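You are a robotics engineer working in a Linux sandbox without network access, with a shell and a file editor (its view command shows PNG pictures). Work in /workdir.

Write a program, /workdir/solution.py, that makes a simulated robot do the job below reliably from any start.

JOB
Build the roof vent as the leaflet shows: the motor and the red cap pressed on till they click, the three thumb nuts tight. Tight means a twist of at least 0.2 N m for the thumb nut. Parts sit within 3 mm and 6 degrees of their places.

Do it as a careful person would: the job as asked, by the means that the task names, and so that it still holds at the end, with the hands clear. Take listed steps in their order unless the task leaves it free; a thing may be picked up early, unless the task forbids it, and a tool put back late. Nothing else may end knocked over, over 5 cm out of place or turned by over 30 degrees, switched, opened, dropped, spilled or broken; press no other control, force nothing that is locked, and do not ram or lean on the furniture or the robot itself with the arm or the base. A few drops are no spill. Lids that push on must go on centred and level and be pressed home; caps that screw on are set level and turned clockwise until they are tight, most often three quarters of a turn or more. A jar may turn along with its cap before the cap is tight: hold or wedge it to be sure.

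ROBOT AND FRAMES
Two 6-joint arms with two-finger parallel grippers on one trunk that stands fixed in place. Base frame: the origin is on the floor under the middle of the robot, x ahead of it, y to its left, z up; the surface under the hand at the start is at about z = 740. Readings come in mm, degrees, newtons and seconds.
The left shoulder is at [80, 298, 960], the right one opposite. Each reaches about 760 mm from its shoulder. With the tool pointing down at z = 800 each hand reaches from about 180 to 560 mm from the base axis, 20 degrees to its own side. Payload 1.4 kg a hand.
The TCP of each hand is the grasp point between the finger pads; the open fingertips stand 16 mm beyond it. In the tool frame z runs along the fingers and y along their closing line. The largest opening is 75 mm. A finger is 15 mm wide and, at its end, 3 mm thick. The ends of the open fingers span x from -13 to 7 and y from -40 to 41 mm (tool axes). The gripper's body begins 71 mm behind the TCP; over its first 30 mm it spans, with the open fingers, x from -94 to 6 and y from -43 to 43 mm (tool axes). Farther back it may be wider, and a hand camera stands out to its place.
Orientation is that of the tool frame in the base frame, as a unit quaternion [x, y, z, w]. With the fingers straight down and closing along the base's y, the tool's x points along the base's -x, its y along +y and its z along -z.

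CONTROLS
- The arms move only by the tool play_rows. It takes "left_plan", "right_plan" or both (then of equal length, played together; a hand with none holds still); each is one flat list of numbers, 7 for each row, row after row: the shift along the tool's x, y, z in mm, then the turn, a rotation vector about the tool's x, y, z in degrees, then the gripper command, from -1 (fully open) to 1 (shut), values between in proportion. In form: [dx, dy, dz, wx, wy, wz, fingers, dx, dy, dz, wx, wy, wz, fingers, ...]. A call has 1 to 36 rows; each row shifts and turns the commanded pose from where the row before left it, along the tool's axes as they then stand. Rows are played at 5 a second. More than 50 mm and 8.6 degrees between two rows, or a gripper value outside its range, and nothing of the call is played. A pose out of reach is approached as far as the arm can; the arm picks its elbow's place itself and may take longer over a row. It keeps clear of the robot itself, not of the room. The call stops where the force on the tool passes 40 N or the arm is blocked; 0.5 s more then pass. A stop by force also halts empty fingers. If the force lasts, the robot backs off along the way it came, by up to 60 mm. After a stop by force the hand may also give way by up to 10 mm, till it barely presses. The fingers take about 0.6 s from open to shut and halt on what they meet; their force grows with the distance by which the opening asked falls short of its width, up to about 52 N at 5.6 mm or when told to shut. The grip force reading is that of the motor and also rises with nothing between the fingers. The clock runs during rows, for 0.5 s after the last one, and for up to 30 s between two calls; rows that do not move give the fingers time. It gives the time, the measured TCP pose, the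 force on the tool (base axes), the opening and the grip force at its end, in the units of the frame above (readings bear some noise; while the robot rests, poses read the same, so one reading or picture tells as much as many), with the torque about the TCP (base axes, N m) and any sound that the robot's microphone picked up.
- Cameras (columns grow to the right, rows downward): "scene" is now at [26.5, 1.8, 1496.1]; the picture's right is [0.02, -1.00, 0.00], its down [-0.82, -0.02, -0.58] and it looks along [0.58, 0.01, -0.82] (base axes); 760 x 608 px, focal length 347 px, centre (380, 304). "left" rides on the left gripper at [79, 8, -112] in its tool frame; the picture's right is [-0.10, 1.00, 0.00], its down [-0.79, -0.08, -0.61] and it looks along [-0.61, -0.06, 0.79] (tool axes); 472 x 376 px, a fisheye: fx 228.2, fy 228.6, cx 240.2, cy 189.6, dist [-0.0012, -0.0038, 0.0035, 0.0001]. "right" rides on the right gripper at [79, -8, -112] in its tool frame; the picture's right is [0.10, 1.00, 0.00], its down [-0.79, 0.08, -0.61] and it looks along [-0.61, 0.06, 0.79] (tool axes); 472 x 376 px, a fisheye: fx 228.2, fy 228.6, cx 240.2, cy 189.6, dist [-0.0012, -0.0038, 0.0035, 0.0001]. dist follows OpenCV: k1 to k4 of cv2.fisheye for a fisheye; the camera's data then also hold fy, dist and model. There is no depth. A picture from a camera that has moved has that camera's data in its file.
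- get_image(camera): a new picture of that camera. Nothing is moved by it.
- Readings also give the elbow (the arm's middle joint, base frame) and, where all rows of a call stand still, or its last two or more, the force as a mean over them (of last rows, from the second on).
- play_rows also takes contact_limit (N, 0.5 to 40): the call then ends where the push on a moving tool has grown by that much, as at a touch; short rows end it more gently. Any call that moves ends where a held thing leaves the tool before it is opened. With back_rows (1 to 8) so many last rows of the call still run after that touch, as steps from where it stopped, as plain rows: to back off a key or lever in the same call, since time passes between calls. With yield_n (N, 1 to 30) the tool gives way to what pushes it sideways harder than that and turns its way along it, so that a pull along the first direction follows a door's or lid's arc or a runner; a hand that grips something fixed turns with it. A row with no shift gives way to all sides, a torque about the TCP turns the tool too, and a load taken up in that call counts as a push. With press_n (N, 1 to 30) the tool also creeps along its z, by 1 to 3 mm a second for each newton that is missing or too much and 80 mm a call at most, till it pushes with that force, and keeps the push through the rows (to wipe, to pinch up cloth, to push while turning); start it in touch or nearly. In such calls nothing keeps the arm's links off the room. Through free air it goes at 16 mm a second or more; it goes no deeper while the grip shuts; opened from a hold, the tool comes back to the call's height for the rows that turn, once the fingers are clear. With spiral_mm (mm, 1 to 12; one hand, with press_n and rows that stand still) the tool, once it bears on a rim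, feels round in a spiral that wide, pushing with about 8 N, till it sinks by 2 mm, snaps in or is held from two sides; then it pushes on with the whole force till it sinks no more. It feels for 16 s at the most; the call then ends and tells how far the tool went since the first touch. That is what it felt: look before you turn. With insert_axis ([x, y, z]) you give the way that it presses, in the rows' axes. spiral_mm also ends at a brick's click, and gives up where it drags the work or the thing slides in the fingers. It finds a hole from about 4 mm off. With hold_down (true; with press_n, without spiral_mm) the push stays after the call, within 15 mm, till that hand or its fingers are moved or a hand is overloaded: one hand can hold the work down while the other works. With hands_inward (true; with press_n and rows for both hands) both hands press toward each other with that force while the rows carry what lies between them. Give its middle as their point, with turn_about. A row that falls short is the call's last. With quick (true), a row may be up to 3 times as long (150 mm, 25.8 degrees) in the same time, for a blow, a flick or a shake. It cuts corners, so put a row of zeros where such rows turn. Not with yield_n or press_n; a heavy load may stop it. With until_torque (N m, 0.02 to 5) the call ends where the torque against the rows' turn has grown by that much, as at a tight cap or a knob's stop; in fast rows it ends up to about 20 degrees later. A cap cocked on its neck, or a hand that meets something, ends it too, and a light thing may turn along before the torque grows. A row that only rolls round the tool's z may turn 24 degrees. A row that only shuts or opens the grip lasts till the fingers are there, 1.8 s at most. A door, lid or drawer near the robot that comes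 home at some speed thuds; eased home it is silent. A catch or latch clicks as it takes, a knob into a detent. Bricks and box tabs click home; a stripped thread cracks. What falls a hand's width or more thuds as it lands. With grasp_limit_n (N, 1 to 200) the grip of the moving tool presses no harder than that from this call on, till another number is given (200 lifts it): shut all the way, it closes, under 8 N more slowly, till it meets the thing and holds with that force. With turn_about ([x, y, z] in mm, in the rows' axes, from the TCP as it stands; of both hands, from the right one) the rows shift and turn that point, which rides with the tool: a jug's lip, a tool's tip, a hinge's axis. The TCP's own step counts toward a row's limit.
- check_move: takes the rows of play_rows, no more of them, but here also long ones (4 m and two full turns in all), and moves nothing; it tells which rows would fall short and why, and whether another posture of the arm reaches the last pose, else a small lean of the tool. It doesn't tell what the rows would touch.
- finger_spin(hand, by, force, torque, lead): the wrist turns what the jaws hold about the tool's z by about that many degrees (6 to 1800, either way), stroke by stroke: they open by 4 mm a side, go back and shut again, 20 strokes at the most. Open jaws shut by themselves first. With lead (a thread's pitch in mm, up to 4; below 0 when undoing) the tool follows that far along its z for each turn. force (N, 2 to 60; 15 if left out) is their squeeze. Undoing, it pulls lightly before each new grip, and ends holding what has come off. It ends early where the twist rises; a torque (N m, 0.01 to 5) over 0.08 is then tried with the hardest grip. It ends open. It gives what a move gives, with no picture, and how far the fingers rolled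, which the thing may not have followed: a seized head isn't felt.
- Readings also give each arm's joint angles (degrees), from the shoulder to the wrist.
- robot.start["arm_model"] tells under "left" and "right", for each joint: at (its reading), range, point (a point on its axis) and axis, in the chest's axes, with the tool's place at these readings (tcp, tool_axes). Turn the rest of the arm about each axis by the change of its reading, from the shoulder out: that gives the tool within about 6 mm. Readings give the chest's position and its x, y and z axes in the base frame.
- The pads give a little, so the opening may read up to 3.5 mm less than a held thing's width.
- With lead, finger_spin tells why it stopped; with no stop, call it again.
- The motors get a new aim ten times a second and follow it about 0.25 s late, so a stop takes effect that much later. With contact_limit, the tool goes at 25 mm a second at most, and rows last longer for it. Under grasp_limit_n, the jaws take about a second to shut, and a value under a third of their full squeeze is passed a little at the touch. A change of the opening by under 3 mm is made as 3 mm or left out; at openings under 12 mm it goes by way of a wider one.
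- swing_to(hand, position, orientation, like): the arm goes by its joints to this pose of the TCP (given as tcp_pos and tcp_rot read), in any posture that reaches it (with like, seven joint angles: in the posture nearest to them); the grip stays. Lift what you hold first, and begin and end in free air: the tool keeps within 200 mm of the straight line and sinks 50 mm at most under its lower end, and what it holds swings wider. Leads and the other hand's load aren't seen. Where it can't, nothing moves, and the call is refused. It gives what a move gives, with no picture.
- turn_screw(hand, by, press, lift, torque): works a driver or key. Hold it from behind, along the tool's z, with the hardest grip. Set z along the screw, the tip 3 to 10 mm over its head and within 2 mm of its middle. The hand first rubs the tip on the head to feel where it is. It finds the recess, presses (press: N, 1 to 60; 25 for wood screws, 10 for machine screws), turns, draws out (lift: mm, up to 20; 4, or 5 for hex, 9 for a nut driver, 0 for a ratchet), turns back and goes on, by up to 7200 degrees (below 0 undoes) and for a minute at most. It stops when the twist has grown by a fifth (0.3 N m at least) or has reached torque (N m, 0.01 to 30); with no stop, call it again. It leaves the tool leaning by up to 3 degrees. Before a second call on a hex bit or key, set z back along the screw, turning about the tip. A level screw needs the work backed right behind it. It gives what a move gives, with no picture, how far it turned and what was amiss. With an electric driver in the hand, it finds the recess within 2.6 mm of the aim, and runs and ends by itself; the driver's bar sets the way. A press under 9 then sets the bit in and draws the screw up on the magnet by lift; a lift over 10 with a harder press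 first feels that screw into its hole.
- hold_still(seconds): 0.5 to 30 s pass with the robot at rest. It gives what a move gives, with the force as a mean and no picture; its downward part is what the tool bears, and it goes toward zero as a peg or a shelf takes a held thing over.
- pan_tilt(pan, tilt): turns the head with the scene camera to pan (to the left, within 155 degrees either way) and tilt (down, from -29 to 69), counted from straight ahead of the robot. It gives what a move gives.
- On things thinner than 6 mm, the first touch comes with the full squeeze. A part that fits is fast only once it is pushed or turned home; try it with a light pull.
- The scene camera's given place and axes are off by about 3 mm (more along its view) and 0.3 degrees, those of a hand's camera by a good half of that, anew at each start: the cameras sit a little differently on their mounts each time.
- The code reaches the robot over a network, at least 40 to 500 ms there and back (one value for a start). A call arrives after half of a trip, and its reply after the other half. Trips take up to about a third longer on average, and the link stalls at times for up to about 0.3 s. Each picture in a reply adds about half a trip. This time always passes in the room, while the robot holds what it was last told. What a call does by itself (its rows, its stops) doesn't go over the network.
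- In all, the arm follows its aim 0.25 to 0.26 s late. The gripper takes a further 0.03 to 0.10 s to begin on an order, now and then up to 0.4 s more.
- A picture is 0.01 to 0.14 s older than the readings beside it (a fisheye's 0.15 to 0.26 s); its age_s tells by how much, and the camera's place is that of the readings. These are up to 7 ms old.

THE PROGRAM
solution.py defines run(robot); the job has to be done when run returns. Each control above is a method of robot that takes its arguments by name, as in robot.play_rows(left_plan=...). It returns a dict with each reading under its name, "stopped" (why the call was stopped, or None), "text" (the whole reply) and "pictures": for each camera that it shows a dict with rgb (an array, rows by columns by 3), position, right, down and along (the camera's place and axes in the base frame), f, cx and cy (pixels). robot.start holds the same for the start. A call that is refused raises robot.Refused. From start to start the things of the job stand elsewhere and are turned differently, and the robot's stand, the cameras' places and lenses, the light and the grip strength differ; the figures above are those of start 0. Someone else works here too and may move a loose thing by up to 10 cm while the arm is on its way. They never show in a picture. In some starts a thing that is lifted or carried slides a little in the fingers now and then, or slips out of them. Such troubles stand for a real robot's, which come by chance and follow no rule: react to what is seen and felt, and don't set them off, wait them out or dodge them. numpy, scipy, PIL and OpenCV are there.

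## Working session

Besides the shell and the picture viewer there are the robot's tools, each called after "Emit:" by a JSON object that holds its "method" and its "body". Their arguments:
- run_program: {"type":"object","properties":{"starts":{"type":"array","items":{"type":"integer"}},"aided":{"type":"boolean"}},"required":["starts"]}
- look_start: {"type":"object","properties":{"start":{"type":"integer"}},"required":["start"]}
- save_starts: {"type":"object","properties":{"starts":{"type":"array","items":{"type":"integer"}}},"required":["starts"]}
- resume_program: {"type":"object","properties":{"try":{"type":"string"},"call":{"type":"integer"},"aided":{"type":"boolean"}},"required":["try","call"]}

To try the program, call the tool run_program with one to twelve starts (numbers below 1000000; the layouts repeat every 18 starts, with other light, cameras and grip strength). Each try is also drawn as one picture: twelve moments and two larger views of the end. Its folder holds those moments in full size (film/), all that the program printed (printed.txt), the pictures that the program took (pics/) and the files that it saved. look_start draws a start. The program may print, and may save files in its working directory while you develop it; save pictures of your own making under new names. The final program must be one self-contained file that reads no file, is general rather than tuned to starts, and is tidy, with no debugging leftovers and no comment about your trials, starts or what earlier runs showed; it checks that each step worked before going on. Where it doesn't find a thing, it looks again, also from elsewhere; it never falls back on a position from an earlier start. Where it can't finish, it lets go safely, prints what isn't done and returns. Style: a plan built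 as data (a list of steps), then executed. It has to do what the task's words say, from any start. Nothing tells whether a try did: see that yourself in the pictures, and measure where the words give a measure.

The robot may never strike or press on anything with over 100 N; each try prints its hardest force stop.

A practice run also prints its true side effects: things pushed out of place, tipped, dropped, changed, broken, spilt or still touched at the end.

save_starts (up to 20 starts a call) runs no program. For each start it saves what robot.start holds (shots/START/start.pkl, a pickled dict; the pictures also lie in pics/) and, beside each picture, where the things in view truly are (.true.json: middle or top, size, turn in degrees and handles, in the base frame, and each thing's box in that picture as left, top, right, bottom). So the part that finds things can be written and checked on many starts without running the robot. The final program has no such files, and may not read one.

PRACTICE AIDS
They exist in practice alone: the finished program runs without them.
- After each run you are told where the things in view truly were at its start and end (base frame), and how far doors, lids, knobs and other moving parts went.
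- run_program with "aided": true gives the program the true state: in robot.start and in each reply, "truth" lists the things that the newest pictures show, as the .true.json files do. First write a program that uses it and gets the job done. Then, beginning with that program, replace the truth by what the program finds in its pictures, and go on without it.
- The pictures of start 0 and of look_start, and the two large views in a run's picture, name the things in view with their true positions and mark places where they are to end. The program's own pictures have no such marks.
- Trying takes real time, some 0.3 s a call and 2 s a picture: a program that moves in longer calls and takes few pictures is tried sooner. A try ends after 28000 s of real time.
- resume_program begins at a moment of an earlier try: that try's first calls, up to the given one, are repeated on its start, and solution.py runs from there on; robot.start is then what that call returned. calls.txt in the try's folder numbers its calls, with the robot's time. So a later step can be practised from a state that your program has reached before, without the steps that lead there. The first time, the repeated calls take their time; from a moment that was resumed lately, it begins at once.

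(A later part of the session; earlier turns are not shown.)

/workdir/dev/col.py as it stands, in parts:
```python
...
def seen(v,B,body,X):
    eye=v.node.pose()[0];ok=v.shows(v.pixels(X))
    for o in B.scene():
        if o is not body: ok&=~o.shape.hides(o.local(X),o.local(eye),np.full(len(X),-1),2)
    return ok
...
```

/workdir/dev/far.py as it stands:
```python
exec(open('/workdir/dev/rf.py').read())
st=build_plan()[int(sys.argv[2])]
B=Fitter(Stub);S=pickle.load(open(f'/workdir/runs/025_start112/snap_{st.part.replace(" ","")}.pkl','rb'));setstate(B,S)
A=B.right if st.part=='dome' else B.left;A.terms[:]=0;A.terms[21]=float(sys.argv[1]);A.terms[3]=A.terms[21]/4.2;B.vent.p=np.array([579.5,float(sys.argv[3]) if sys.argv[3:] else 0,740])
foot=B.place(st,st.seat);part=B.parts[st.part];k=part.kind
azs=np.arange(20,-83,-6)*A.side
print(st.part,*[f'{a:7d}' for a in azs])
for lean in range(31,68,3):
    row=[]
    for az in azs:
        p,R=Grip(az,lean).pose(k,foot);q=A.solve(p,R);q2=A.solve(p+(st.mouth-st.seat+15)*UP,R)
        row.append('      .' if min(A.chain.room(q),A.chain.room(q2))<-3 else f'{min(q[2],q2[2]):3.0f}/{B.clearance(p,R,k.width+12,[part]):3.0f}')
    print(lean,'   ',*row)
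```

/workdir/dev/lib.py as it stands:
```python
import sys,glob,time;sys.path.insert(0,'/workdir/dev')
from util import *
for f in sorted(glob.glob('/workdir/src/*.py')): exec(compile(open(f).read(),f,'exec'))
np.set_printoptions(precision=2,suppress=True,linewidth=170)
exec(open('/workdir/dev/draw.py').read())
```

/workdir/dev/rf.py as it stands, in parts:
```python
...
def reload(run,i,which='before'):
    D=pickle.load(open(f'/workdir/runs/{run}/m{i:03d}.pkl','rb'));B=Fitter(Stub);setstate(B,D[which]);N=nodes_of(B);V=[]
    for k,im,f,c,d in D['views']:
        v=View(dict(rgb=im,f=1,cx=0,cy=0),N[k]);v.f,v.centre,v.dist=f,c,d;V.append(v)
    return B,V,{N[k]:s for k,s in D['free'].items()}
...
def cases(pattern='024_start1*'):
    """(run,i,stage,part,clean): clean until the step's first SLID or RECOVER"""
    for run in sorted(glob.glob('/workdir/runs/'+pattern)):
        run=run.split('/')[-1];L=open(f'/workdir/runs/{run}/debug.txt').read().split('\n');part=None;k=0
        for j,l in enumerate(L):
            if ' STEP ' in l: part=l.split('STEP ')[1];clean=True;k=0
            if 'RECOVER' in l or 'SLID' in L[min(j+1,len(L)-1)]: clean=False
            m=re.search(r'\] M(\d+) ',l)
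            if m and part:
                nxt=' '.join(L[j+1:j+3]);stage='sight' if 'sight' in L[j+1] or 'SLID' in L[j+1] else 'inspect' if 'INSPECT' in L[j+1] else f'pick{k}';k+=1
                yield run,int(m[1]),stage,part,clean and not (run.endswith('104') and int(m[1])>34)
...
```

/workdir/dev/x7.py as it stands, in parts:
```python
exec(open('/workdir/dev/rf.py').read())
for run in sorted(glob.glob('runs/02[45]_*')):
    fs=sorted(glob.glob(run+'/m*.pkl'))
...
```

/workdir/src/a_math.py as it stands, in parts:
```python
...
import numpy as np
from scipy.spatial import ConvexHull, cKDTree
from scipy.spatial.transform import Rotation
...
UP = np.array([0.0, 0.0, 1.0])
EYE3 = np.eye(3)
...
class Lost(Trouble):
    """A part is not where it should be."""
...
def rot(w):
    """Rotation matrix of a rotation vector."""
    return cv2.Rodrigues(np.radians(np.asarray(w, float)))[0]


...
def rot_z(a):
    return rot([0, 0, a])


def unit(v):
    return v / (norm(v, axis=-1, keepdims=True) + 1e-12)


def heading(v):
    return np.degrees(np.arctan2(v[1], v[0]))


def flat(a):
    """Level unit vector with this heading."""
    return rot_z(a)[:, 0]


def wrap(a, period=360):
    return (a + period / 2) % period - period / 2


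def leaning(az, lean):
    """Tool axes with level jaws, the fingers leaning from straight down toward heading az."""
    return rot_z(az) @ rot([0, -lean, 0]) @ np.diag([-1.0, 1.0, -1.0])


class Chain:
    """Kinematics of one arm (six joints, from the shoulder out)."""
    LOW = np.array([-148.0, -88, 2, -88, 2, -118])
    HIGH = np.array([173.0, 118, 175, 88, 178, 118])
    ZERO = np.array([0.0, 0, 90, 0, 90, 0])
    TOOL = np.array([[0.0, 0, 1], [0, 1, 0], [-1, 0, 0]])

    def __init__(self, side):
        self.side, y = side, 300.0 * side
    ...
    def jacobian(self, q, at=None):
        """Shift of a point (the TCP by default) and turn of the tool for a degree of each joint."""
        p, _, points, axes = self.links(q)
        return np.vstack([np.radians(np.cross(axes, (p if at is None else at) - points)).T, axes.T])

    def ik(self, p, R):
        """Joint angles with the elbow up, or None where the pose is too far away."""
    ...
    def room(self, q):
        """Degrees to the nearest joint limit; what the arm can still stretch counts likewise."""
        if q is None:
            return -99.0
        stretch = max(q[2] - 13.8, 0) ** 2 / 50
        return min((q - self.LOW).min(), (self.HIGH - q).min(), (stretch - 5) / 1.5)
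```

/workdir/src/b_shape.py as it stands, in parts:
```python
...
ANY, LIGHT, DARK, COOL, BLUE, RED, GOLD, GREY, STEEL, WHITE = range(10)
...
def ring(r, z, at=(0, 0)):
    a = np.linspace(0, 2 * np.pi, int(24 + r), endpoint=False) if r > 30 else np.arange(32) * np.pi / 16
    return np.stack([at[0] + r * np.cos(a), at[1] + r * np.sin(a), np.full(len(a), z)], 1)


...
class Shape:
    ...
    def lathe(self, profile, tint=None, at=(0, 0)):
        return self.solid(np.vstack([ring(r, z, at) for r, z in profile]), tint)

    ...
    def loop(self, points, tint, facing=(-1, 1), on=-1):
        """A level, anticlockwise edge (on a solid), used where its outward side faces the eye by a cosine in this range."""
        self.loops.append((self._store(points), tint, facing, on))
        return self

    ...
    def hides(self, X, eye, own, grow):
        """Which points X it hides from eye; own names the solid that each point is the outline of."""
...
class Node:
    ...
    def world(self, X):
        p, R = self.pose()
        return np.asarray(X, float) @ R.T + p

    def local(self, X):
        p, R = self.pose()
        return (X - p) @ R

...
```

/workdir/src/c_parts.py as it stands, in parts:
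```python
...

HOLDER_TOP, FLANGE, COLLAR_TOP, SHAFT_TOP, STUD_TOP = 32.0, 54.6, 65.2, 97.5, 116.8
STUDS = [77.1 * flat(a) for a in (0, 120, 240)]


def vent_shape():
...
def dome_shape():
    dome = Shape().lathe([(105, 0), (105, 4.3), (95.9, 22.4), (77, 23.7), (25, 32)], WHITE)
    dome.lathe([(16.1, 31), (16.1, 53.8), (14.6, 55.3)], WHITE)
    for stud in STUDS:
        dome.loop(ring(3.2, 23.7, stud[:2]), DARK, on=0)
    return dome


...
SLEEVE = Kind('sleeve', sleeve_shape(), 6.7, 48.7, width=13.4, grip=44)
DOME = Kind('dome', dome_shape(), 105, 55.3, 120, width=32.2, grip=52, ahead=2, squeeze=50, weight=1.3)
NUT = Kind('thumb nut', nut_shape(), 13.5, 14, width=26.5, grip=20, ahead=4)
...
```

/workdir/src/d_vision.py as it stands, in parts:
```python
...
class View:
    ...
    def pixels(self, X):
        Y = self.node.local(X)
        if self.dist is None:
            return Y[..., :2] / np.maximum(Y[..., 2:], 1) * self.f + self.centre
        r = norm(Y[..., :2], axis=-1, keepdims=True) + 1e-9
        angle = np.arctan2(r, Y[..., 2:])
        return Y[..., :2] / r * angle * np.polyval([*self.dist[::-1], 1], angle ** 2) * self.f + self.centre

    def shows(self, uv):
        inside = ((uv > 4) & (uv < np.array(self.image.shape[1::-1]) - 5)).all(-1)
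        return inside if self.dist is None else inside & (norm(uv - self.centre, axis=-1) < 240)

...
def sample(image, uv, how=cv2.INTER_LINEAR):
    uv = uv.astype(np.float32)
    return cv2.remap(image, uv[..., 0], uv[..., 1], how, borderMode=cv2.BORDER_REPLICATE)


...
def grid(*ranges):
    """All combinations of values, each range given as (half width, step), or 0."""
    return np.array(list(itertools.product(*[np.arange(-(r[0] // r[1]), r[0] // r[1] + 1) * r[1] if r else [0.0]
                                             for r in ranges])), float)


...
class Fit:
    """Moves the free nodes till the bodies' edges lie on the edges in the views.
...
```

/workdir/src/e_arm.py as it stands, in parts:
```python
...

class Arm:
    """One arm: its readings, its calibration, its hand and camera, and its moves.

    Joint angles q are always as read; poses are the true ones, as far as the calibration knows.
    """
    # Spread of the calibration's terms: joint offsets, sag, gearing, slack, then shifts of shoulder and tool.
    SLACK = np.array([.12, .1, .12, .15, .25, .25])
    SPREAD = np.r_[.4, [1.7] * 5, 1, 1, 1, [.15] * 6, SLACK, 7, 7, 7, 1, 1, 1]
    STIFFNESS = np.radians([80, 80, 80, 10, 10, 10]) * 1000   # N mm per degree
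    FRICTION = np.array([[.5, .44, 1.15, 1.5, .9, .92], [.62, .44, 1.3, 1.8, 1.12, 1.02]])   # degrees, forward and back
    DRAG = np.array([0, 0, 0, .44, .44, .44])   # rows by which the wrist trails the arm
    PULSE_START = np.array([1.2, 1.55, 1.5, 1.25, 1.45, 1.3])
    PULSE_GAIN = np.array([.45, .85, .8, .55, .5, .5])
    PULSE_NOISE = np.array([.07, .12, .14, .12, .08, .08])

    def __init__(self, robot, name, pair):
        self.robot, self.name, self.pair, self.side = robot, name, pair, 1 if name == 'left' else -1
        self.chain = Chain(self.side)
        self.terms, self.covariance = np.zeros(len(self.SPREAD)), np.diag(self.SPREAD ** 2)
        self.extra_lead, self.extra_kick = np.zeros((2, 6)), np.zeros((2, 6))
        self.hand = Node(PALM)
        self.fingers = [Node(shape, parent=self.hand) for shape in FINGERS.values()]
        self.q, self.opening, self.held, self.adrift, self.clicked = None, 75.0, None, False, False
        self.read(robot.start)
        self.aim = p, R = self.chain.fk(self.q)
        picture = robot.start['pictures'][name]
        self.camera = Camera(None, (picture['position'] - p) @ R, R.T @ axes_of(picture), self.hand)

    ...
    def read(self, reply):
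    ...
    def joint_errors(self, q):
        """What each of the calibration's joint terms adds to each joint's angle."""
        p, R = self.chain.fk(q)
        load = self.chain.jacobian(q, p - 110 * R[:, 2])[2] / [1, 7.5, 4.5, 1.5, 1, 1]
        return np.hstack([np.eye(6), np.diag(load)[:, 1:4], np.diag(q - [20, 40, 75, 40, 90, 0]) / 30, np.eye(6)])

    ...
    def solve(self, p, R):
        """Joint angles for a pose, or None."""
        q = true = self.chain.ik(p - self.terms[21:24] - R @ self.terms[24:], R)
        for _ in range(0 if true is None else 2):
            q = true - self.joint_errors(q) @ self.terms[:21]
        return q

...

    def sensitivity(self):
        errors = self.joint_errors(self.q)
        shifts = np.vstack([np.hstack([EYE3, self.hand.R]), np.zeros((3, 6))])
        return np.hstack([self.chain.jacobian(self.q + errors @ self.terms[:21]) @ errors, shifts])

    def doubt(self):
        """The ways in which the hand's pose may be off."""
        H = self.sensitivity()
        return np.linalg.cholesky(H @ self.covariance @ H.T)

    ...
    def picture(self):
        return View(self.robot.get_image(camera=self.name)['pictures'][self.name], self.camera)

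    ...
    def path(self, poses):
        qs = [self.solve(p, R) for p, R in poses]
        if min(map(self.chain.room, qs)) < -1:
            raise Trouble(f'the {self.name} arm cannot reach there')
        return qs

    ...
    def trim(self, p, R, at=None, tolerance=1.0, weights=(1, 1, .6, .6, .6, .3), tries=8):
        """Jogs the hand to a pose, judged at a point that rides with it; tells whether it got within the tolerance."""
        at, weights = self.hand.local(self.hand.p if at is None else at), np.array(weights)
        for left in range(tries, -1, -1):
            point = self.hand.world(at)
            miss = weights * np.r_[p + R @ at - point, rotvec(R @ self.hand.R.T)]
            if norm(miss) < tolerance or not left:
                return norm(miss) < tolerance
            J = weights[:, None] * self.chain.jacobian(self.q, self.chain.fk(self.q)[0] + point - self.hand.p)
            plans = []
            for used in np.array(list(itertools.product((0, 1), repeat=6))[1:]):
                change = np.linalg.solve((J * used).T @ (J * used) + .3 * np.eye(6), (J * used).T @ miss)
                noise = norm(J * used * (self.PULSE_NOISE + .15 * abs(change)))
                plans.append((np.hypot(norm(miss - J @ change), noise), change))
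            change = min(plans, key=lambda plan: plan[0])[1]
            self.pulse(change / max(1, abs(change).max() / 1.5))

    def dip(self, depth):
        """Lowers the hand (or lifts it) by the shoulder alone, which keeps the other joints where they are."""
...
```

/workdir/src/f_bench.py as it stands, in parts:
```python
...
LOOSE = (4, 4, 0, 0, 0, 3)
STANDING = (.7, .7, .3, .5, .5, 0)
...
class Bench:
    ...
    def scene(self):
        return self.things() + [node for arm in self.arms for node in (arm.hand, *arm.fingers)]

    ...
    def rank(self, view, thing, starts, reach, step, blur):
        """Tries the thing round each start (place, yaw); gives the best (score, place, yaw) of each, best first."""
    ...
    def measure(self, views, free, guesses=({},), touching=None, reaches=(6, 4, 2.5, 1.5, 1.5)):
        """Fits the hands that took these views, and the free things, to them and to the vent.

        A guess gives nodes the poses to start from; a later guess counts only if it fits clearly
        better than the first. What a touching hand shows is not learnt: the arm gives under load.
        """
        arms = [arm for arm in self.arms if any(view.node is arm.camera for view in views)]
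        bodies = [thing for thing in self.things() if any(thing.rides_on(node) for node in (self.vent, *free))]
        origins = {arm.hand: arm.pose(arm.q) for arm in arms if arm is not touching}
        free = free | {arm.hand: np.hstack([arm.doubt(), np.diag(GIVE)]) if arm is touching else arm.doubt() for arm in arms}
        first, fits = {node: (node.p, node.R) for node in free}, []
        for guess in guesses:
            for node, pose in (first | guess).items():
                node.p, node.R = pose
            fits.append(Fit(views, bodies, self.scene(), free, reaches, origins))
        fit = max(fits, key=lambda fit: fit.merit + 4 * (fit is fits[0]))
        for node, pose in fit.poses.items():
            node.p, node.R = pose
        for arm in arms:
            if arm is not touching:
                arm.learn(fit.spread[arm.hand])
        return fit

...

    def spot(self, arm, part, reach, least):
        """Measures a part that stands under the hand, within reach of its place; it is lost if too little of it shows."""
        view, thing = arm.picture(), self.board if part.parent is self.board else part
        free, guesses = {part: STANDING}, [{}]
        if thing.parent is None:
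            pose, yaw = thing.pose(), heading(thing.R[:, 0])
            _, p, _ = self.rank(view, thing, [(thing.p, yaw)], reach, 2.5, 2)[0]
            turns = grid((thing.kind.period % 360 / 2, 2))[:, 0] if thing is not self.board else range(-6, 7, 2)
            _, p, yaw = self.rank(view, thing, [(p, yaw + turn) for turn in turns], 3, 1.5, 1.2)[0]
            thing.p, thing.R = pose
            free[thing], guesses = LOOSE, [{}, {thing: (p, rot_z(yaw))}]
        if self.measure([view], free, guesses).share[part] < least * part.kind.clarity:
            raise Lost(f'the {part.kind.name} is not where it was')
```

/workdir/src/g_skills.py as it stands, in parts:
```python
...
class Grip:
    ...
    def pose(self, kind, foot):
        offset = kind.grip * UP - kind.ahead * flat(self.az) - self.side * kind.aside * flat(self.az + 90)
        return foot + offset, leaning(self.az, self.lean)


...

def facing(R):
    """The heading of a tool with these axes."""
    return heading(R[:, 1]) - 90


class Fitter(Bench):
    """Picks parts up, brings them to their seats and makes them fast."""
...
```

```bash
cd /workdir; cp -r src /workdir/dev/src025; cat > dev/x8.py <<'E'
exec(open('/workdir/dev/rf.py').read())
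def holes(B,view,dome,angles):
    X=dome.world([[(77.1*flat(a+d)+23.7*UP) for a in angles] for d in (0,-4.5,4.5)])
    uv=view.pixels(X);eye=view.node.pose()[0];seen=view.shows(uv).ravel()
    for other in B.scene():
        seen&=~other.shape.hides(other.local(X.reshape(-1,3)+3*UP),other.local(eye),np.full(seen.size,-1),0 if other is dome else 2)
    mid,left,right=np.log(sample(cv2.GaussianBlur(view.image,(0,0),.7).sum(2)+10,uv))
    return np.where(seen.reshape(3,-1).all(0),np.minimum(left,right)-mid,0)
for run,i,stage,part,clean in cases('02[45]_*'):
    if part!='dome': continue
    txt=open(f'/workdir/runs/{run}/debug.txt').read()
    B,V,F=reload(run,i,'after');m=B.parts['dome'];ang=np.arange(0,360,.5)
    if 'RECOVER' in txt[:txt.index(f'] M{i} ')].rsplit(' STEP ',1)[1]: continue
    s=np.array([holes(B,v,m,ang) for v in V]).reshape(-1,240);t=s.clip(0,.5).sum(0);t=cv2.GaussianBlur(np.r_[t,t,t][None],(0,0),2)[0,240:480];k=t.argmax()
    y=wrap(heading(m.pose()[1][:,0])+ang[k],120)
    tr=re.findall(r'SEEN vent dome.*?yaw (\S+)',txt) if stage.startswith('pick') else re.findall(r'TRUE.*? y(\S+)',txt[txt.index(f'] M{i} '):])
    print(run[-3:],i,stage,'turn',wrap(ang[k],120),'yaw %.1f'%y,'true',wrap(float(tr[0])+90,120) if tr else None,'peak %.2f'%t[k],'second %.2f'%t[abs(wrap(ang[:240]-ang[k],120))>6].max(),s[:,k])
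E
python dev/x8.py; grep -h "dome" runs/025_start113/debug.txt | head -5; ls runs/025_start113 | grep -v "^m[0-9]"
```

```text
102 126 pick0 turn 0.0 yaw 30.2 true None peak 1.23 second 0.01 [0.5  1.26 1.55]
102 127 pick1 turn 0.0 yaw 30.2 true None peak 0.94 second 0.01 [0.   1.24 0.96]
102 128 pick2 turn 0.0 yaw 30.3 true None peak 0.94 second 0.01 [0.   1.24 0.87]
102 129 sight turn 0.0 yaw 0.1 true 0.0 peak 1.24 second 0.01 [0.   0.98 0.73 0.   0.37 0.03]
102 130 sight turn 0.0 yaw -0.0 true 0.0 peak 1.36 second 0.02 [ 0.    1.06  0.81  0.    0.56 -0.01]
102 131 inspect turn -34.5 yaw -35.2 true 0.0 peak 0.01 second 0.01 [-0.01  0.   -0.01  0.02 -0.01 -0.01]
106 53 pick0 turn 0.0 yaw 6.4 true None peak 0.94 second 0.02 [0.95 1.34 0.  ]
106 54 pick1 turn 0.0 yaw 6.4 true None peak 1.42 second 0.02 [0.86 1.32 2.46]
106 55 pick2 turn 0.0 yaw 6.4 true None peak 0.95 second 0.02 [0.   1.03 1.41]
106 56 sight turn 0.0 yaw 0.1 true 0.0 peak 1.27 second 0.02 [0.   0.73 0.97 0.   0.3  0.12]
106 57 sight turn 0.0 yaw -0.1 true 0.0 peak 1.44 second 0.02 [0.   0.85 1.   0.   0.6  0.12]
106 58 inspect turn 30.0 yaw 29.9 true 0.0 peak 0.03 second 0.03 [ 0.05 -0.   -0.02 -0.   -0.01  0.  ]
109 56 pick0 turn 0.0 yaw -7.4 true None peak 0.93 second 0.01 [0.91 1.69 0.  ]
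109 57 pick1 turn 0.0 yaw -7.3 true None peak 1.40 second 0.01 [0.52 1.45 1.36]
109 58 pick2 turn 0.0 yaw -7.3 true None peak 0.95 second 0.02 [0.   1.54 0.77]
109 59 sight turn 0.0 yaw -0.3 true 0.0 peak 1.20 second 0.02 [0.   0.9  0.63 0.   0.29 0.03]
109 60 sight turn 0.0 yaw 0.3 true 0.0 peak 1.38 second 0.02 [0.   1.09 0.9  0.   0.43 0.12]
109 61 inspect turn 37.5 yaw 37.0 true 0.0 peak 0.01 second 0.01 [ 0.01 -0.02  0.01  0.   -0.01  0.  ]
110 89 pick0 turn 0.0 yaw 18.4 true None peak 0.94 second 0.01 [0.97 1.55 0.  ]
110 90 pick1 turn 0.0 yaw 18.8 true None peak 1.40 second 0.01 [0.69 1.28 1.39]
110 91 pick2 turn 0.5 yaw 19.3 true None peak 1.14 second 0.01 [0.63 1.12 0.92]
110 92 sight turn 0.0 yaw 0.2 true 0.0 peak 0.99 second 0.02 [ 0.    0.69  0.73  0.    0.1  -0.02]
110 93 sight turn 0.0 yaw 0.1 true 0.0 peak 1.26 second 0.01 [0.   1.02 0.97 0.05 0.28 0.07]
110 94 inspect turn 44.0 yaw 43.3 true 0.0 peak 0.02 second 0.00 [ 0.03  0.   -0.01 -0.   -0.    0.  ]
112 60 pick0 turn 12.0 yaw 27.0 true None peak 0.94 second 0.01 [1.02 1.85 0.  ]
112 61 pick1 turn 0.0 yaw 27.3 true None peak 0.96 second 0.02 [0.   1.36 1.2 ]
112 62 pick2 turn 0.0 yaw 27.2 true None peak 0.95 second 0.02 [0.   1.48 0.9 ]
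112 63 sight turn 0.0 yaw 12.4 true 12.0 peak 1.28 second 0.03 [ 0.    0.84  0.77  0.    0.52 -0.01]
112 64 sight turn -0.5 yaw -0.3 true 0.0 peak 1.46 second 0.02 [1.13 1.04 0.   0.5  0.18 0.  ]
112 65 sight turn -55.0 yaw -55.5 true 0.0 peak 0.03 second 0.01 [ 0.    0.02  0.01 -0.   -0.01 -0.09]
112 66 inspect turn 13.0 yaw 12.2 true 0.0 peak 0.02 second 0.02 [-0.01 -0.04  0.03  0.   -0.04 -0.  ]
113 58 pick0 turn -15.5 yaw -20.9 true -26.0 peak 0.93 second 0.01 [1.16 0.   0.91]
113 59 pick1 turn -16.0 yaw -20.8 true -26.0 peak 1.41 second 0.01 [1.14 2.79 0.88]
113 60 pick2 turn -16.0 yaw -21.0 true -26.0 peak 1.18 second 0.01 [0.86 2.55 0.68]
113 61 sight turn -19.5 yaw -19.1 true -18.0 peak 1.65 second 0.02 [ 0.77  1.8   0.63  0.4   0.   -0.07]
113 62 sight turn -19.5 yaw -20.0 true -19.0 peak 1.71 second 0.03 [ 0.7   1.76  0.74  0.35  0.09 -0.03]
113 63 sight turn -19.5 yaw -20.2 true -19.0 peak 1.53 second 0.02 [ 0.76  2.14  0.76  0.1   0.08 -0.04]
113 64 sight turn -19.5 yaw -19.8 true -19.0 peak 1.63 second 0.02 [ 0.74  2.04  0.86  0.21  0.12 -0.  ]
113 65 sight turn -19.5 yaw -19.9 true -19.0 peak 1.62 second 0.02 [0.7  2.25 0.92 0.19 0.07 0.03]
113 66 sight turn -19.5 yaw -19.8 true -19.0 peak 1.75 second 0.02 [0.81 1.67 1.   0.19 0.13 0.15]
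113 67 sight turn -19.5 yaw -19.8 true -19.0 peak 1.85 second 0.02 [0.62 2.16 0.88 0.36 0.1  0.17]
113 68 sight turn -20.0 yaw -19.9 true -19.0 peak 1.64 second 0.02 [0.71 1.85 0.86 0.13 0.12 0.11]
113 69 sight turn -20.0 yaw -20.3 true -19.0 peak 1.66 second 0.03 [0.72 1.71 0.88 0.16 0.08 0.13]
113 70 sight turn -20.0 yaw -20.3 true -19.0 peak 1.64 second 0.03 [0.68 1.69 0.83 0.16 0.05 0.14]
113 71 sight turn -19.5 yaw -19.6 true -19.0 peak 1.74 second 0.01 [0.76 2.01 0.91 0.17 0.07 0.22]
113 72 sight turn -20.0 yaw -20.0 true -19.0 peak 1.84 second 0.02 [0.71 2.06 0.93 0.33 0.11 0.15]
113 73 sight turn -20.0 yaw -20.1 true -19.0 peak 1.89 second 0.03 [0.74 1.88 0.77 0.37 0.12 0.17]
113 74 sight turn -20.0 yaw -20.2 true -20.0 peak 1.85 second 0.02 [0.75 2.11 0.77 0.39 0.08 0.16]
113 75 sight turn -20.5 yaw -20.7 true -20.0 peak 1.88 second 0.01 [0.83 2.01 0.77 0.37 0.12 0.14]
113 76 sight turn -20.5 yaw -20.6 true -20.0 peak 1.90 second 0.02 [0.83 2.19 0.79 0.29 0.12 0.23]
113 77 sight turn -21.0 yaw -21.0 true -20.0 peak 1.87 second 0.02 [0.82 1.9  0.73 0.38 0.13 0.16]
113 78 sight turn -20.5 yaw -21.3 true -21.0 peak 1.51 second 0.03 [0.84 2.31 0.73 0.03 0.09 0.01]
113 79 sight turn -20.5 yaw -20.9 true -20.0 peak 1.52 second 0.02 [0.8  2.   0.75 0.13 0.04 0.03]
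113 80 sight turn -20.0 yaw -20.5 true -20.0 peak 1.91 second 0.01 [0.76 2.94 0.77 0.38 0.12 0.13]
115 60 pick0 turn -17.0 yaw 10.6 true None peak 0.91 second 0.01 [1.44 0.   0.9 ]
115 61 pick1 turn -17.0 yaw 10.6 true None peak 1.41 second 0.01 [1.26 1.55 0.67]
115 62 pick2 turn -17.5 yaw 10.7 true None peak 0.93 second 0.01 [0.83 1.19 0.  ]
115 63 sight turn -18.0 yaw -17.5 true -17.0 peak 1.46 second 0.02 [0.7  0.76 0.38 0.2  0.01 0.09]
115 64 sight turn -18.0 yaw -17.8 true -17.0 peak 1.77 second 0.02 [0.82 0.78 0.44 0.44 0.13 0.05]
115 65 sight turn -18.0 yaw -18.0 true -18.0 peak 1.63 second 0.01 [0.71 0.8  0.35 0.39 0.09 0.11]
115 66 sight turn -18.0 yaw -17.9 true -18.0 peak 1.61 second 0.02 [0.66 0.77 0.46 0.28 0.09 0.08]
115 67 sight turn -18.0 yaw -18.5 true -19.0 peak 1.45 second 0.02 [0.77 0.91 0.25 0.31 0.03 0.11]
115 68 sight turn -18.0 yaw -18.1 true -18.0 peak 1.51 second 0.02 [ 0.68  0.87  0.27  0.45 -0.01  0.1 ]
115 69 sight turn -18.0 yaw -18.5 true -19.0 peak 1.46 second 0.02 [0.77 0.87 0.27 0.39 0.07 0.  ]
115 70 sight turn -18.0 yaw -18.0 true -18.0 peak 1.64 second 0.02 [0.71 0.83 0.32 0.47 0.06 0.13]
115 71 sight turn -18.0 yaw -18.0 true -18.0 peak 1.60 second 0.02 [0.74 0.87 0.25 0.47 0.04 0.14]
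115 72 sight turn -18.0 yaw -18.0 true -18.0 peak 1.51 second 0.01 [ 0.76  0.87  0.35  0.38 -0.    0.08]
115 73 sight turn -18.0 yaw -18.0 true -18.0 peak 1.58 second 0.01 [0.83 0.86 0.34 0.33 0.1  0.16]
115 74 sight turn -18.0 yaw -18.3 true -19.0 peak 1.43 second 0.01 [ 0.78  0.81  0.35  0.35 -0.02  0.  ]
115 75 sight turn -18.5 yaw -18.8 true -18.0 peak 1.41 second 0.01 [0.85 1.05 0.28 0.37 0.   0.  ]
115 76 sight turn -18.0 yaw -18.2 true -18.0 peak 1.37 second 0.02 [0.81 0.92 0.27 0.32 0.   0.  ]
115 77 sight turn -18.0 yaw -18.1 true -18.0 peak 1.45 second 0.03 [ 0.86  0.89  0.44  0.29 -0.01  0.  ]
115 78 sight turn -18.0 yaw -18.1 true -18.0 peak 1.44 second 0.01 [ 0.81  0.89  0.44  0.28 -0.    0.  ]
115 79 sight turn -18.0 yaw -18.8 true -19.0 peak 1.36 second 0.02 [0.8  0.88 0.3  0.22 0.09 0.  ]
115 80 sight turn -18.5 yaw -18.5 true -18.0 peak 1.47 second 0.01 [0.8  1.   0.27 0.37 0.03 0.  ]
115 81 sight turn -18.5 yaw -18.8 true -18.0 peak 1.47 second 0.02 [0.73 0.98 0.27 0.36 0.04 0.  ]
115 82 sight turn -18.5 yaw -18.7 true -18.0 peak 1.54 second 0.02 [0.75 1.1  0.38 0.34 0.06 0.  ]
115 83 sight turn -18.5 yaw -18.6 true -18.0 peak 1.59 second 0.02 [0.75 0.93 0.41 0.35 0.08 0.  ]
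115 84 sight turn -18.0 yaw -18.4 true -19.0 peak 1.48 second 0.02 [ 0.76  0.83  0.4   0.38 -0.02  0.  ]
116 65 pick0 turn -21.0 yaw -18.9 true -19.0 peak 0.93 second 0.01 [1.81 0.   1.16]
116 66 pick1 turn -20.0 yaw -18.4 true -19.0 peak 1.40 second 0.01 [1.53 3.27 1.  ]
116 67 pick2 turn -20.5 yaw -19.1 true -19.0 peak 0.94 second 0.02 [1.45 3.35 0.  ]
116 68 sight turn -20.5 yaw -20.3 true -20.0 peak 1.71 second 0.01 [1.11 2.34 0.9  0.23 0.07 0.07]
116 69 sight turn -20.5 yaw -20.3 true -20.0 peak 1.65 second 0.01 [1.07 2.7  1.04 0.14 0.04 0.08]
116 70 sight turn -20.5 yaw -20.6 true -21.0 peak 1.82 second 0.02 [1.21 3.1  0.85 0.51 0.   0.01]
116 71 sight turn -20.0 yaw -19.7 true -20.0 peak 1.65 second 0.02 [ 0.98  2.69  0.88  0.18 -0.03  0.15]
116 72 sight turn -20.0 yaw -20.4 true -21.0 peak 1.68 second 0.01 [0.99 2.76 0.91 0.28 0.05 0.  ]
116 73 sight turn -21.0 yaw -20.2 true -20.0 peak 1.75 second 0.01 [ 0.91  2.76  0.91  0.36  0.06 -0.01]
116 74 sight turn -21.0 yaw -20.5 true -21.0 peak 1.61 second 0.02 [0.97 2.62 0.78 0.13 0.08 0.06]
116 75 sight turn -58.0 yaw -57.5 true -21.0 peak 0.44 second 0.40 [ 0.   -0.    0.78 -0.   -0.   -0.03]
116 76 sight turn -21.5 yaw -20.5 true -20.0 peak 1.54 second 0.01 [ 0.97  3.82  0.52  0.2  -0.    0.  ]
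116 77 sight turn -20.0 yaw -19.2 true -20.0 peak 1.59 second 0.01 [ 0.98  3.22  1.05  0.21 -0.04  0.  ]
117 57 pick0 turn -46.0 yaw -13.4 true -15.0 peak 0.93 second 0.02 [1.41 0.   1.31]
117 58 pick1 turn -46.0 yaw -13.4 true -15.0 peak 1.41 second 0.04 [1.3  3.56 1.16]
117 59 pick2 turn -45.5 yaw -13.5 true -15.0 peak 1.40 second 0.01 [1.2  3.37 0.95]
117 60 sight turn -45.5 yaw -45.5 true -45.0 peak 1.81 second 0.02 [0.81 1.95 0.75 0.3  0.   0.19]
117 61 sight turn -45.5 yaw -45.8 true -45.0 peak 2.03 second 0.01 [1.03 2.31 0.8  1.09 0.   0.19]
117 62 sight turn -45.5 yaw -45.4 true -45.0 peak 1.82 second 0.02 [1.18 2.8  0.85 0.34 0.15 0.01]
117 63 sight turn -46.0 yaw -46.0 true -45.0 peak 2.06 second 0.03 [0.96 1.91 0.87 0.57 0.1  0.19]
117 64 sight turn -46.0 yaw -45.7 true -46.0 peak 1.92 second 0.02 [1.25 2.99 0.72 0.35 0.04 0.24]
117 65 sight turn -46.0 yaw -45.8 true -46.0 peak 1.97 second 0.03 [1.06 2.82 0.86 0.51 0.12 0.08]
117 66 sight turn -46.0 yaw -45.8 true -46.0 peak 1.96 second 0.03 [1.25 2.94 0.94 0.39 0.06 0.23]
117 67 sight turn -46.5 yaw -46.2 true -46.0 peak 1.97 second 0.02 [0.98 2.26 0.82 0.57 0.   0.19]
117 68 sight turn -47.5 yaw -46.3 true -46.0 peak 1.81 second 0.03 [ 1.22  2.73  0.81  0.36  0.12 -0.01]
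117 69 sight turn -47.5 yaw -47.1 true -47.0 peak 1.82 second 0.03 [0.97 2.5  0.82 0.26 0.08 0.16]
117 70 sight turn -49.0 yaw -48.1 true -47.0 peak 2.11 second 0.03 [1.19 2.46 0.85 0.47 0.18 0.27]
117 71 sight turn -48.0 yaw -48.1 true -48.0 peak 1.95 second 0.02 [1.05 2.47 0.8  0.31 0.15 0.22]
117 72 sight turn -48.5 yaw -48.4 true -48.0 peak 2.19 second 0.02 [1.34 2.47 0.82 0.35 0.25 0.4 ]
119 61 pick0 turn -5.5 yaw 26.7 true None peak 0.83 second 0.01 [1.06 0.   0.5 ]
119 62 pick1 turn -4.5 yaw 27.0 true None peak 1.35 second 0.01 [1.01 1.65 0.5 ]
119 63 pick2 turn -3.5 yaw 27.6 true None peak 0.95 second 0.02 [0.87 1.06 0.  ]
119 64 sight turn -4.5 yaw -4.8 true -5.0 peak 1.30 second 0.02 [0.44 0.72 0.   0.59 0.08 0.  ]
119 65 sight turn -3.5 yaw -3.9 true -4.0 peak 1.38 second 0.04 [0.57 0.75 0.   0.55 0.18 0.  ]
119 66 sight turn -1.0 yaw -3.3 true -4.0 peak 1.35 second 0.02 [0.59 0.78 0.   0.54 0.14 0.  ]
119 67 sight turn -0.5 yaw -3.2 true -4.0 peak 1.41 second 0.02 [0.64 0.85 0.   0.59 0.15 0.  ]
119 68 sight turn -1.0 yaw -0.3 true 0.0 peak 1.32 second 0.02 [0.68 1.08 0.   0.67 0.01 0.  ]
119 69 sight turn -44.5 yaw -44.4 true 0.0 peak 0.03 second 0.02 [-0.01  0.03  0.   -0.02 -0.    0.01]
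119 70 inspect turn 38.0 yaw 37.6 true 0.0 peak 0.01 second 0.01 [ 0.    0.02 -0.02  0.   -0.01  0.  ]
120 61 pick0 turn 21.5 yaw 29.9 true 34.0 peak 1.40 second 0.01 [0.97 1.89 1.66]
120 62 pick1 turn 22.5 yaw 30.4 true 34.0 peak 0.95 second 0.01 [0.   1.26 1.01]
120 63 pick2 turn 22.0 yaw 30.3 true 34.0 peak 0.95 second 0.01 [0.   1.22 0.76]
120 64 sight turn 22.0 yaw 21.7 true 22.0 peak 1.00 second 0.01 [0.   0.81 0.6  0.   0.1  0.  ]
120 65 sight turn 22.0 yaw 21.9 true 22.0 peak 1.12 second 0.03 [0.   0.82 0.68 0.   0.24 0.  ]
120 66 sight turn 22.5 yaw 22.2 true 22.0 peak 1.15 second 0.02 [0.   0.94 0.73 0.   0.3  0.  ]
120 67 sight turn 22.5 yaw 22.4 true 22.0 peak 1.08 second 0.02 [0.  0.9 0.7 0.  0.2 0. ]
120 68 sight turn 22.5 yaw 22.3 true 22.0 peak 1.09 second 0.02 [0.   1.03 0.73 0.   0.2  0.  ]
120 69 sight turn 23.0 yaw 23.0 true 23.0 peak 1.17 second 0.02 [0.   1.   0.69 0.   0.35 0.  ]
120 70 sight turn 23.0 yaw 22.9 true 23.0 peak 1.10 second 0.02 [0.   0.96 0.66 0.   0.22 0.  ]
120 71 sight turn 23.0 yaw 23.4 true 23.0 peak 1.05 second 0.01 [0.   0.81 0.78 0.   0.15 0.  ]
120 72 sight turn 23.0 yaw 23.3 true 23.0 peak 1.05 second 0.02 [0.   0.83 0.86 0.   0.15 0.  ]
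120 73 sight turn 23.0 yaw 23.0 true 23.0 peak 1.05 second 0.02 [0.   0.72 0.86 0.   0.18 0.  ]
120 74 sight turn 23.0 yaw 23.0 true 23.0 peak 1.08 second 0.03 [0.   0.87 0.81 0.   0.19 0.  ]
120 75 sight turn 23.0 yaw 23.1 true 23.0 peak 1.04 second 0.02 [0.   0.81 0.75 0.   0.17 0.  ]
120 76 sight turn 23.0 yaw 23.2 true 23.0 peak 1.03 second 0.01 [0.   0.84 0.76 0.   0.13 0.  ]
120 77 sight turn 23.0 yaw 23.1 true 23.0 peak 1.08 second 0.02 [0.   0.9  0.69 0.   0.21 0.  ]
120 78 sight turn 23.0 yaw 23.0 true 23.0 peak 1.14 second 0.02 [0.   0.85 0.77 0.   0.26 0.  ]
120 79 sight turn 23.0 yaw 22.9 true 23.0 peak 1.08 second 0.02 [0.   0.94 0.68 0.   0.19 0.  ]
121 57 pick0 turn 10.0 yaw 22.1 true 21.0 peak 0.81 second 0.01 [0.65 0.99 0.  ]
121 58 pick1 turn 10.0 yaw 22.4 true 21.0 peak 1.38 second 0.01 [0.53 1.18 1.36]
121 59 pick2 turn 10.0 yaw 22.6 true 21.0 peak 1.15 second 0.01 [0.38 0.72 1.24]
121 60 sight turn 10.0 yaw 10.7 true 11.0 peak 1.05 second 0.02 [0.   0.76 1.07 0.   0.13 0.03]
121 61 sight turn 9.5 yaw 9.6 true 10.0 peak 1.18 second 0.01 [ 0.    0.71  1.11  0.05  0.29 -0.02]
121 62 sight turn 9.5 yaw 9.0 true 9.0 peak 1.12 second 0.01 [ 0.    0.74  1.17 -0.    0.18  0.12]
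121 63 sight turn 10.5 yaw 9.6 true 9.0 peak 1.17 second 0.01 [0.   0.52 1.25 0.01 0.37 0.03]
121 64 sight turn 10.5 yaw 9.3 true 9.0 peak 1.08 second 0.02 [0.   0.55 1.11 0.09 0.2  0.05]
121 65 sight turn 10.5 yaw 10.0 true 10.0 peak 1.25 second 0.01 [0.   0.59 1.13 0.11 0.29 0.03]
121 66 sight turn 10.5 yaw 10.6 true 10.0 peak 1.32 second 0.01 [ 0.    0.69  1.13  0.12  0.37 -0.01]
121 67 sight turn 11.0 yaw 10.0 true 10.0 peak 1.18 second 0.01 [0.   0.61 1.12 0.07 0.27 0.02]
121 68 sight turn 11.0 yaw 10.7 true 11.0 peak 0.96 second 0.42 [ 0.    0.61  0.97  0.05 -0.01  0.1 ]
121 69 sight turn 13.0 yaw 12.8 true 11.0 peak 0.64 second 0.17 [ 0.   -0.74  0.94 -0.02  0.19 -0.06]
121 70 sight turn 10.5 yaw 10.5 true 11.0 peak 0.80 second 0.25 [ 0.    0.67  0.92 -0.02 -0.27 -0.01]
121 71 sight turn 10.0 yaw 10.2 true 10.0 peak 1.14 second 0.02 [0.   0.55 0.73 0.09 0.26 0.09]
121 72 sight turn 10.0 yaw 10.0 true 10.0 peak 1.25 second 0.01 [0.   0.83 0.92 0.06 0.34 0.06]
121 73 sight turn 10.0 yaw 9.9 true 10.0 peak 1.15 second 0.02 [0.   0.86 0.99 0.01 0.27 0.06]
121 74 sight turn 10.0 yaw 10.2 true 10.0 peak 1.13 second 0.01 [0.   0.66 0.67 0.05 0.31 0.12]
121 75 sight turn 9.5 yaw 9.4 true 10.0 peak 0.82 second 0.24 [ 0.    0.64  1.05 -0.05 -0.33 -0.04]
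122 62 pick0 turn 0.5 yaw 36.1 true None peak 0.93 second 0.01 [0.84 1.47 0.  ]
122 63 pick1 turn -0.5 yaw 36.0 true None peak 1.40 second 0.01 [1.31 1.88 0.68]
122 64 pick2 turn -0.5 yaw 35.9 true None peak 1.09 second 0.02 [1.39 1.42 0.17]
122 65 sight turn -0.5 yaw 0.4 true 0.0 peak 1.27 second 0.02 [0.8  0.69 0.   0.41 0.07 0.  ]
122 66 sight turn 0.0 yaw 0.1 true 0.0 peak 1.16 second 0.01 [0.   0.75 0.61 0.   0.49 0.01]
122 67 sight turn -33.5 yaw -32.6 true 0.0 peak 0.02 second 0.01 [ 0.    0.03  0.   -0.01 -0.   -0.  ]
122 68 inspect turn 37.0 yaw 38.5 true 0.0 peak 0.01 second 0.01 [ 0.01  0.   -0.01 -0.   -0.01  0.  ]
[4] SURVEY dome [ 516. -257.  740.] -6 0.85
[212] STEP dome
[212] SNAP dome t 423.4
[215] M58 r[-0.3  1.6  0.6][ 0.2 -0.1  0.2] dome[ 2.  -0.5  0. ][0.  0.  0.7] 0.83/127 vent 0.96/150 g2
[217] M59 r[-0.   0.2  0.6][ 0.1 -0.1  0.1] dome[ 0.6 -0.8  0. ][0.  0.  0.6] 0.80/158 vent 0.94/104 g2
calls.pkl
calls.txt
debug.txt
film
film.png
pics
printed.txt
snap_cap.pkl
snap_dome.pkl
snap_motor.pkl
snap_rec375.pkl
snap_rec497.pkl
snap_rec556.pkl
snap_screen.pkl
snap_sleeve0.pkl
snap_sleeve1.pkl
snap_sleeve2.pkl
snap_wheel.pkl
solution.py
```

```bash
cd /workdir; python dev/far.py 0 8 | cut -c1-150; python dev/far.py -12 8 | cut -c1-150 | tail -8; grep -h "grips" runs/025_start112/debug.txt | tr '\n' ' '; grep -c STROKE runs/025_start112/debug.txt; grep -E "STEP|STROKE" runs/025_start112/debug.txt | awk '/STEP/{if(n)print n; n=0; print} /STROKE/{n++} END{print n}' | tail -6
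```

```text
nut 0      20      14       8       2      -4     -10     -16     -22     -28     -34     -40     -46     -52     -58     -64     -70     -76     -82
31           .       .       .       .       .       .       .       .       .       .       .       .       .       .       .       .       .       .
34           .       .       .       .       .       .       .       .       .       .       .       .       .       .       .       .       .       .
37           .       .       .       .       .       .       .       .       .       .       .       .       .       .       .       .       .       .
40           .       .       .       .       .       .       .       .       .       .       .       .       .       .       .       .       .       .
43           .       .       .       .       .       .       .       .       .       .       .       .       .       .       .       .       .       .
46           .       .       .       .       .       .       .       .       .       .       .       .       .       .       .       .       .       .
49           .       .       .       .       .  26/  5  32/  5  35/  5  36/  4  34/  4  30/  4  19/  3       .       .       .       .       .       .
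52           .       .       .       .  34/  5  40/  5  44/  5  46/  5  46/  5  45/  5  43/  4  38/  4  29/  4       .       .       .       .       .
55           .       .       .  37/ -3  45/ -3  49/ -3  52/ -2  54/ -2  54/ -1  53/ -1  51/  2  48/  5  42/  4  32/  4       .       .       .       .
58           .       .  36/-11  46/-11  52/-11  56/-10  59/-10  60/-10  61/ -9  60/ -8  58/ -3  55/  3  50/  5  42/  5  29/  4       .       .       .
61           .  31/-12  45/-12  53/-12  58/-12  62/-12  64/-12  66/-12  66/-10  65/ -9  63/ -7  60/ -2  56/  5  50/  5  40/  5       .       .       .
64           .  41/-13  51/-13  58/-13  63/-13  67/-13  69/-13  70/-13  71/-13  70/-12  68/-11  65/ -6  61/  0  56/  6  47/  6  34/  5       .       .
67      33/-13  48/-13  57/-13  63/-13  68/-13  71/-13  73/-13  74/-12  75/-12  74/-12  72/-11  70/-10  66/ -4  60/  3  53/  6  42/  6       .       .
46           .       .       .       .       .       .       .       .       .       .       .       .       .       .       .       .       .       .
49           .       .       .       .       .       .       .       .       .       .       .       .       .       .       .       .       .       .
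52           .       .       .       .       .  28/  5  34/  5  36/  5  37/  5  35/  5  31/  4  20/  4       .       .       .       .       .       .
55           .       .       .  20/ -3  35/ -3  41/ -3  45/ -2  47/ -2  47/ -1  46/ -1  43/  2  38/  5  28/  4       .       .       .       .       .
58           .       .       .  37/-11  45/-11  50/-10  53/-10  54/-10  54/ -9  53/ -8  51/ -3  47/  3  41/  5  29/  5       .       .       .       .
61           .       .  36/-12  46/-12  52/-12  56/-12  59/-12  60/-12  60/-10  59/ -9  57/ -7  54/ -2  49/  5  40/  5  24/  5       .       .       .
64           .  30/-13  44/-13  52/-13  58/-13  62/-13  64/-13  65/-13  65/-13  65/-12  63/-11  59/ -6  55/  0  48/  6  37/  6       .       .       .
67           .  40/-13  50/-13  58/-13  63/-13  66/-13  68/-13  70/-12  70/-12  69/-12  67/-11  64/-10  60/ -4  54/  3  45/  6  29/  6       .       .
[17] grips [(-6, 34, 1), (-30, 34, 1)] [19] grips [(-6, 34, 1), (-30, 34, 1)] [48] grips [(10, 37, 1), (-30, 37, 1)] [50] grips [(10, 34, 1), (-30, 34, 1)] [79] grips [(-4, 52, 1), (-30, 52, 1)] [81] grips [(-4, 52, 1), (-30, 52, 1)] [112] grips [(22, 40, -1), (-42, 40, -1)] [114] grips [(11, 40, -1), (-42, 40, -1)] [146] grips [(-4, 55, 1), (-27, 55, 1)] [148] grips [(-4, 55, 1), (-27, 55, 1)] [177] grips [(-9, 34, 1), (-62, 34, 1)] [179] grips [(-9, 34, 1), (-62, 34, 1)] [202] grips [(-1, 40, 1), (-37, 40, 1)] [204] grips [(-1, 40, 1), (-37, 40, 1)] [234] grips [(36, 40, 1), (22, 40, 1)] [236] grips [(35, 40, 1), (20, 40, 1)] [263] grips [(-18, 52, 1), (-16, 52, 1)] [265] grips [(-18, 52, 1), (-16, 52, 1)] [446] grips [(-10, 48, 1), (-18, 48, 1)] [448] grips [(-10, 48, 1), (-18, 48, 1)] [584] grips [(-1, 50, 1), (-29, 50, 1)] [586] grips [(-1, 50, 1), (-29, 50, 1)] 93
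[263] STEP nut 0
42
[446] STEP nut 1
26
[584] STEP nut 2
25
```

```bash
cd /workdir; cat > dev/e5.py <<'E'
import sys;sys.path.insert(0,'/workdir/dev');from sub import *
sub('src/a_math.py',[('''def leaning(az, lean):''','''def onto(a, b=UP):
    """The least turn that takes the direction a to b."""
    return rot(unit(np.cross(a, b)) * np.degrees(np.arccos(np.clip(a @ b, -1, 1))))


def leaning(az, lean):'''),
('''class Chain:''','''def facing(R):
    """The heading of a tool with these axes."""
    return heading(R[:, 1]) - 90


class Chain:''')])
sub('src/c_parts.py',[('''    dome.lathe([(16.1, 31), (16.1, 53.8), (14.6, 55.3)], WHITE)
    for stud in STUDS:
        dome.loop(ring(3.2, 23.7, stud[:2]), DARK, on=0)
    return dome
''','''    return dome.lathe([(16.1, 31), (16.1, 53.8), (14.6, 55.3)], WHITE)
'''),
('''HOLDER_TOP, FLANGE, COLLAR_TOP, SHAFT_TOP, STUD_TOP = 32.0, 54.6, 65.2, 97.5, 116.8
STUDS = [77.1 * flat(a) for a in (0, 120, 240)]''','''HOLDER_TOP, FLANGE, COLLAR_TOP, SHAFT_TOP, STUD_TOP = 32.0, 54.6, 65.2, 97.5, 116.8
STUD_CIRCLE, STUD_SPACING = 77.1, 120
STUDS = [STUD_CIRCLE * flat(k * STUD_SPACING) for k in range(3)]
DOME_BRIM = 23.7        # height of its holes'''),
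("(77, 23.7), (25, 32)","(77, DOME_BRIM), (25, 32)"),
("105, 55.3, 120, width=32.2","105, 55.3, width=32.2")])
sub('src/e_arm.py',[
("SPREAD = np.r_[.4, [1.7] * 5, 1, 1, 1, [.15] * 6, SLACK, 7, 7, 7, 1, 1, 1]",
 "SPREAD = np.r_[.5, 1.2, 1.2, 3, 1.7, 2.5, 1, 1, 1, [.15] * 6, SLACK, 20, 20, 20, 1, 1, 1]"),
('''        self.terms, self.covariance = np.zeros(len(self.SPREAD)), np.diag(self.SPREAD ** 2)
''','''        self.terms, self.covariance = np.zeros(len(self.SPREAD)), np.diag(self.SPREAD ** 2)
        H = self.sensitivity(self.chain.ik(REST * [1, self.side, 1], leaning(0, 0)))[:3]
        self.covariance -= self.covariance @ H.T @ np.linalg.solve(H @ self.covariance @ H.T + 4 ** 2 * EYE3, H @ self.covariance)
'''),
('''class Arm:
''','''REST = np.array([287, 272, 1006])      # where a hand rests; there its TCP is read truest


class Arm:
'''),
('''    def sensitivity(self):
        errors = self.joint_errors(self.q)
        shifts = np.vstack([np.hstack([EYE3, self.hand.R]), np.zeros((3, 6))])
        return np.hstack([self.chain.jacobian(self.q + errors @ self.terms[:21]) @ errors, shifts])
''','''    def sensitivity(self, q):
        errors = self.joint_errors(q)
        shifts = np.vstack([np.hstack([EYE3, self.pose(q)[1]]), np.zeros((3, 6))])
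        return np.hstack([self.chain.jacobian(q + errors @ self.terms[:21]) @ errors, shifts])
'''),
('''        H = self.sensitivity()
        return np.linalg''','''        H = self.sensitivity(self.q)
        return np.linalg'''),
('''        H = self.sensitivity()
        before''','''        H = self.sensitivity(self.q)
        before'''),
('''        if min(map(self.chain.room, qs)) < -1:
''','''        if min(map(self.chain.room, qs)) < min(-1, self.chain.room(self.q) - .5):
'''),
('''        at, weights = self.hand.local(self.hand.p if at is None else at), np.array(weights)
''','''        self.path([(p, R)])
        at, weights = self.hand.local(self.hand.p if at is None else at), np.array(weights)
'''),
('''            change = min(plans, key=lambda plan: plan[0])[1]
''','''            change = min(plans, key=lambda plan: plan[0])[1]
            if self.chain.room(self.q + change) < min(-1, self.chain.room(self.q)):
                return False
''')])
cut('src/f_bench.py','''        first, fits = {node''','''        for node, pose in fit.poses''','''        first = {node: (node.p, node.R) for node in free}

        def attempt(guess, reaches):
            for node, pose in (first | guess).items():
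                node.p, node.R = pose
            return Fit(views, bodies, self.scene(), free, reaches, origins)

        fits = [attempt(guess, reaches) for guess in guesses]
        if fits[0].count[self.vent] > 60 and max(fit.share[self.vent] for fit in fits) < .75:
            fits.append(attempt({}, (14, 10, 8, *reaches)))
        fit = max(fits, key=lambda fit: fit.merit + 4 * (fit is fits[0]))
''')
cut('src/f_bench.py','''    def spot(self''',None,'''    def find_holes(self, views, dome):
        """Sets the dome's turn by its holes, which are dark spots on a circle; tells whether they showed."""
        turns, darkness = np.arange(0, 360, .25), 0
        X = dome.world([[STUD_CIRCLE * flat(turn + beside) + DOME_BRIM * UP for turn in turns] for beside in (0, -4.5, 4.5)])
        for view in views:
            uv, eye = view.pixels(X), view.node.pose()[0]
            seen = view.shows(uv).ravel()
            for other in self.scene():
                seen &= ~other.shape.hides(other.local(X.reshape(-1, 3) + 3 * UP), other.local(eye), -1, 2 * (other is not dome))
            spot, *sides = np.log(sample(cv2.GaussianBlur(view.image, (0, 0), .7).sum(2) + 10, uv))
            darkness += (seen.reshape(3, -1).all(0) * (np.min(sides, 0) - spot)).clip(0, .5).reshape(3, -1).sum(0)
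        darkness = gaussian_filter1d(darkness, 4, mode='wrap')
        if darkness.max() > .55:
            dome.R = dome.R @ rot_z(wrap(turns[darkness.argmax()], STUD_SPACING))
        return darkness.max() > .55

    def spot(self, arm, part, reach, least):
        """Measures a part that stands under the hand, within reach of its place; it is lost if too little of it shows."""
        view, thing = arm.picture(), self.board if part.parent is self.board else part
        free, guesses = {part: STANDING}, [{}]
        if thing.parent is None:
            pose, yaw = thing.pose(), heading(thing.R[:, 0])
            _, p, _ = self.rank(view, thing, [(thing.p, yaw)], reach, 2.5, 2)[0]
            turns = range(-6, 7, 2) if thing is self.board else grid((thing.kind.period / 2, 2))[:, 0]
            _, p, yaw = self.rank(view, thing, [(p, yaw + turn) for turn in turns], 3, 1.5, 1.2)[0]
            thing.p, thing.R = pose
            free[thing], guesses = LOOSE, [{}, {thing: (p, rot_z(yaw))}]
        if self.measure([view], free, guesses).share[part] < least * part.kind.clarity:
            raise Lost(f'the {part.kind.name} is not where it was')
        if part.kind is DOME:
            self.find_holes([view], part)
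''')
sub('src/a_math.py',[("from scipy.spatial import ConvexHull","from scipy.ndimage import gaussian_filter1d\nfrom scipy.spatial import ConvexHull")])
E
python dev/e5.py; grep -n "edge_on" -B3 -A3 src/b_shape.py | head -20; tail -c 200 src/f_bench.py | cat -A | tail -3
```

```text
65-            a, b = index, np.roll(index, -1)
66-            facing = (unit(np.cross(v[b] - v[a], UP)) * unit((eye - (v[a] + v[b]) / 2) * [1, 1, 0])).sum(1)
67-            keep = (facing >= low - 1e-6) & (facing <= high + 1e-6)
68:            edge_on = keep.all() and np.ptp(unit(v[a] - eye)[:, 2]) < 1.3 * step
69:            if keep.any() and not edge_on:
70-                runs.append((a[keep], b[keep], tint, on) if eye[2] > v[a[0], 2] else (b[keep], a[keep], tint, on))
71-        out = [np.zeros((0, 5))]
72-        for a, b, tint, k in runs:
            raise Lost(f'the {part.kind.name} is not where it was')$
        if part.kind is DOME:$
            self.find_holes([view], part)$
```

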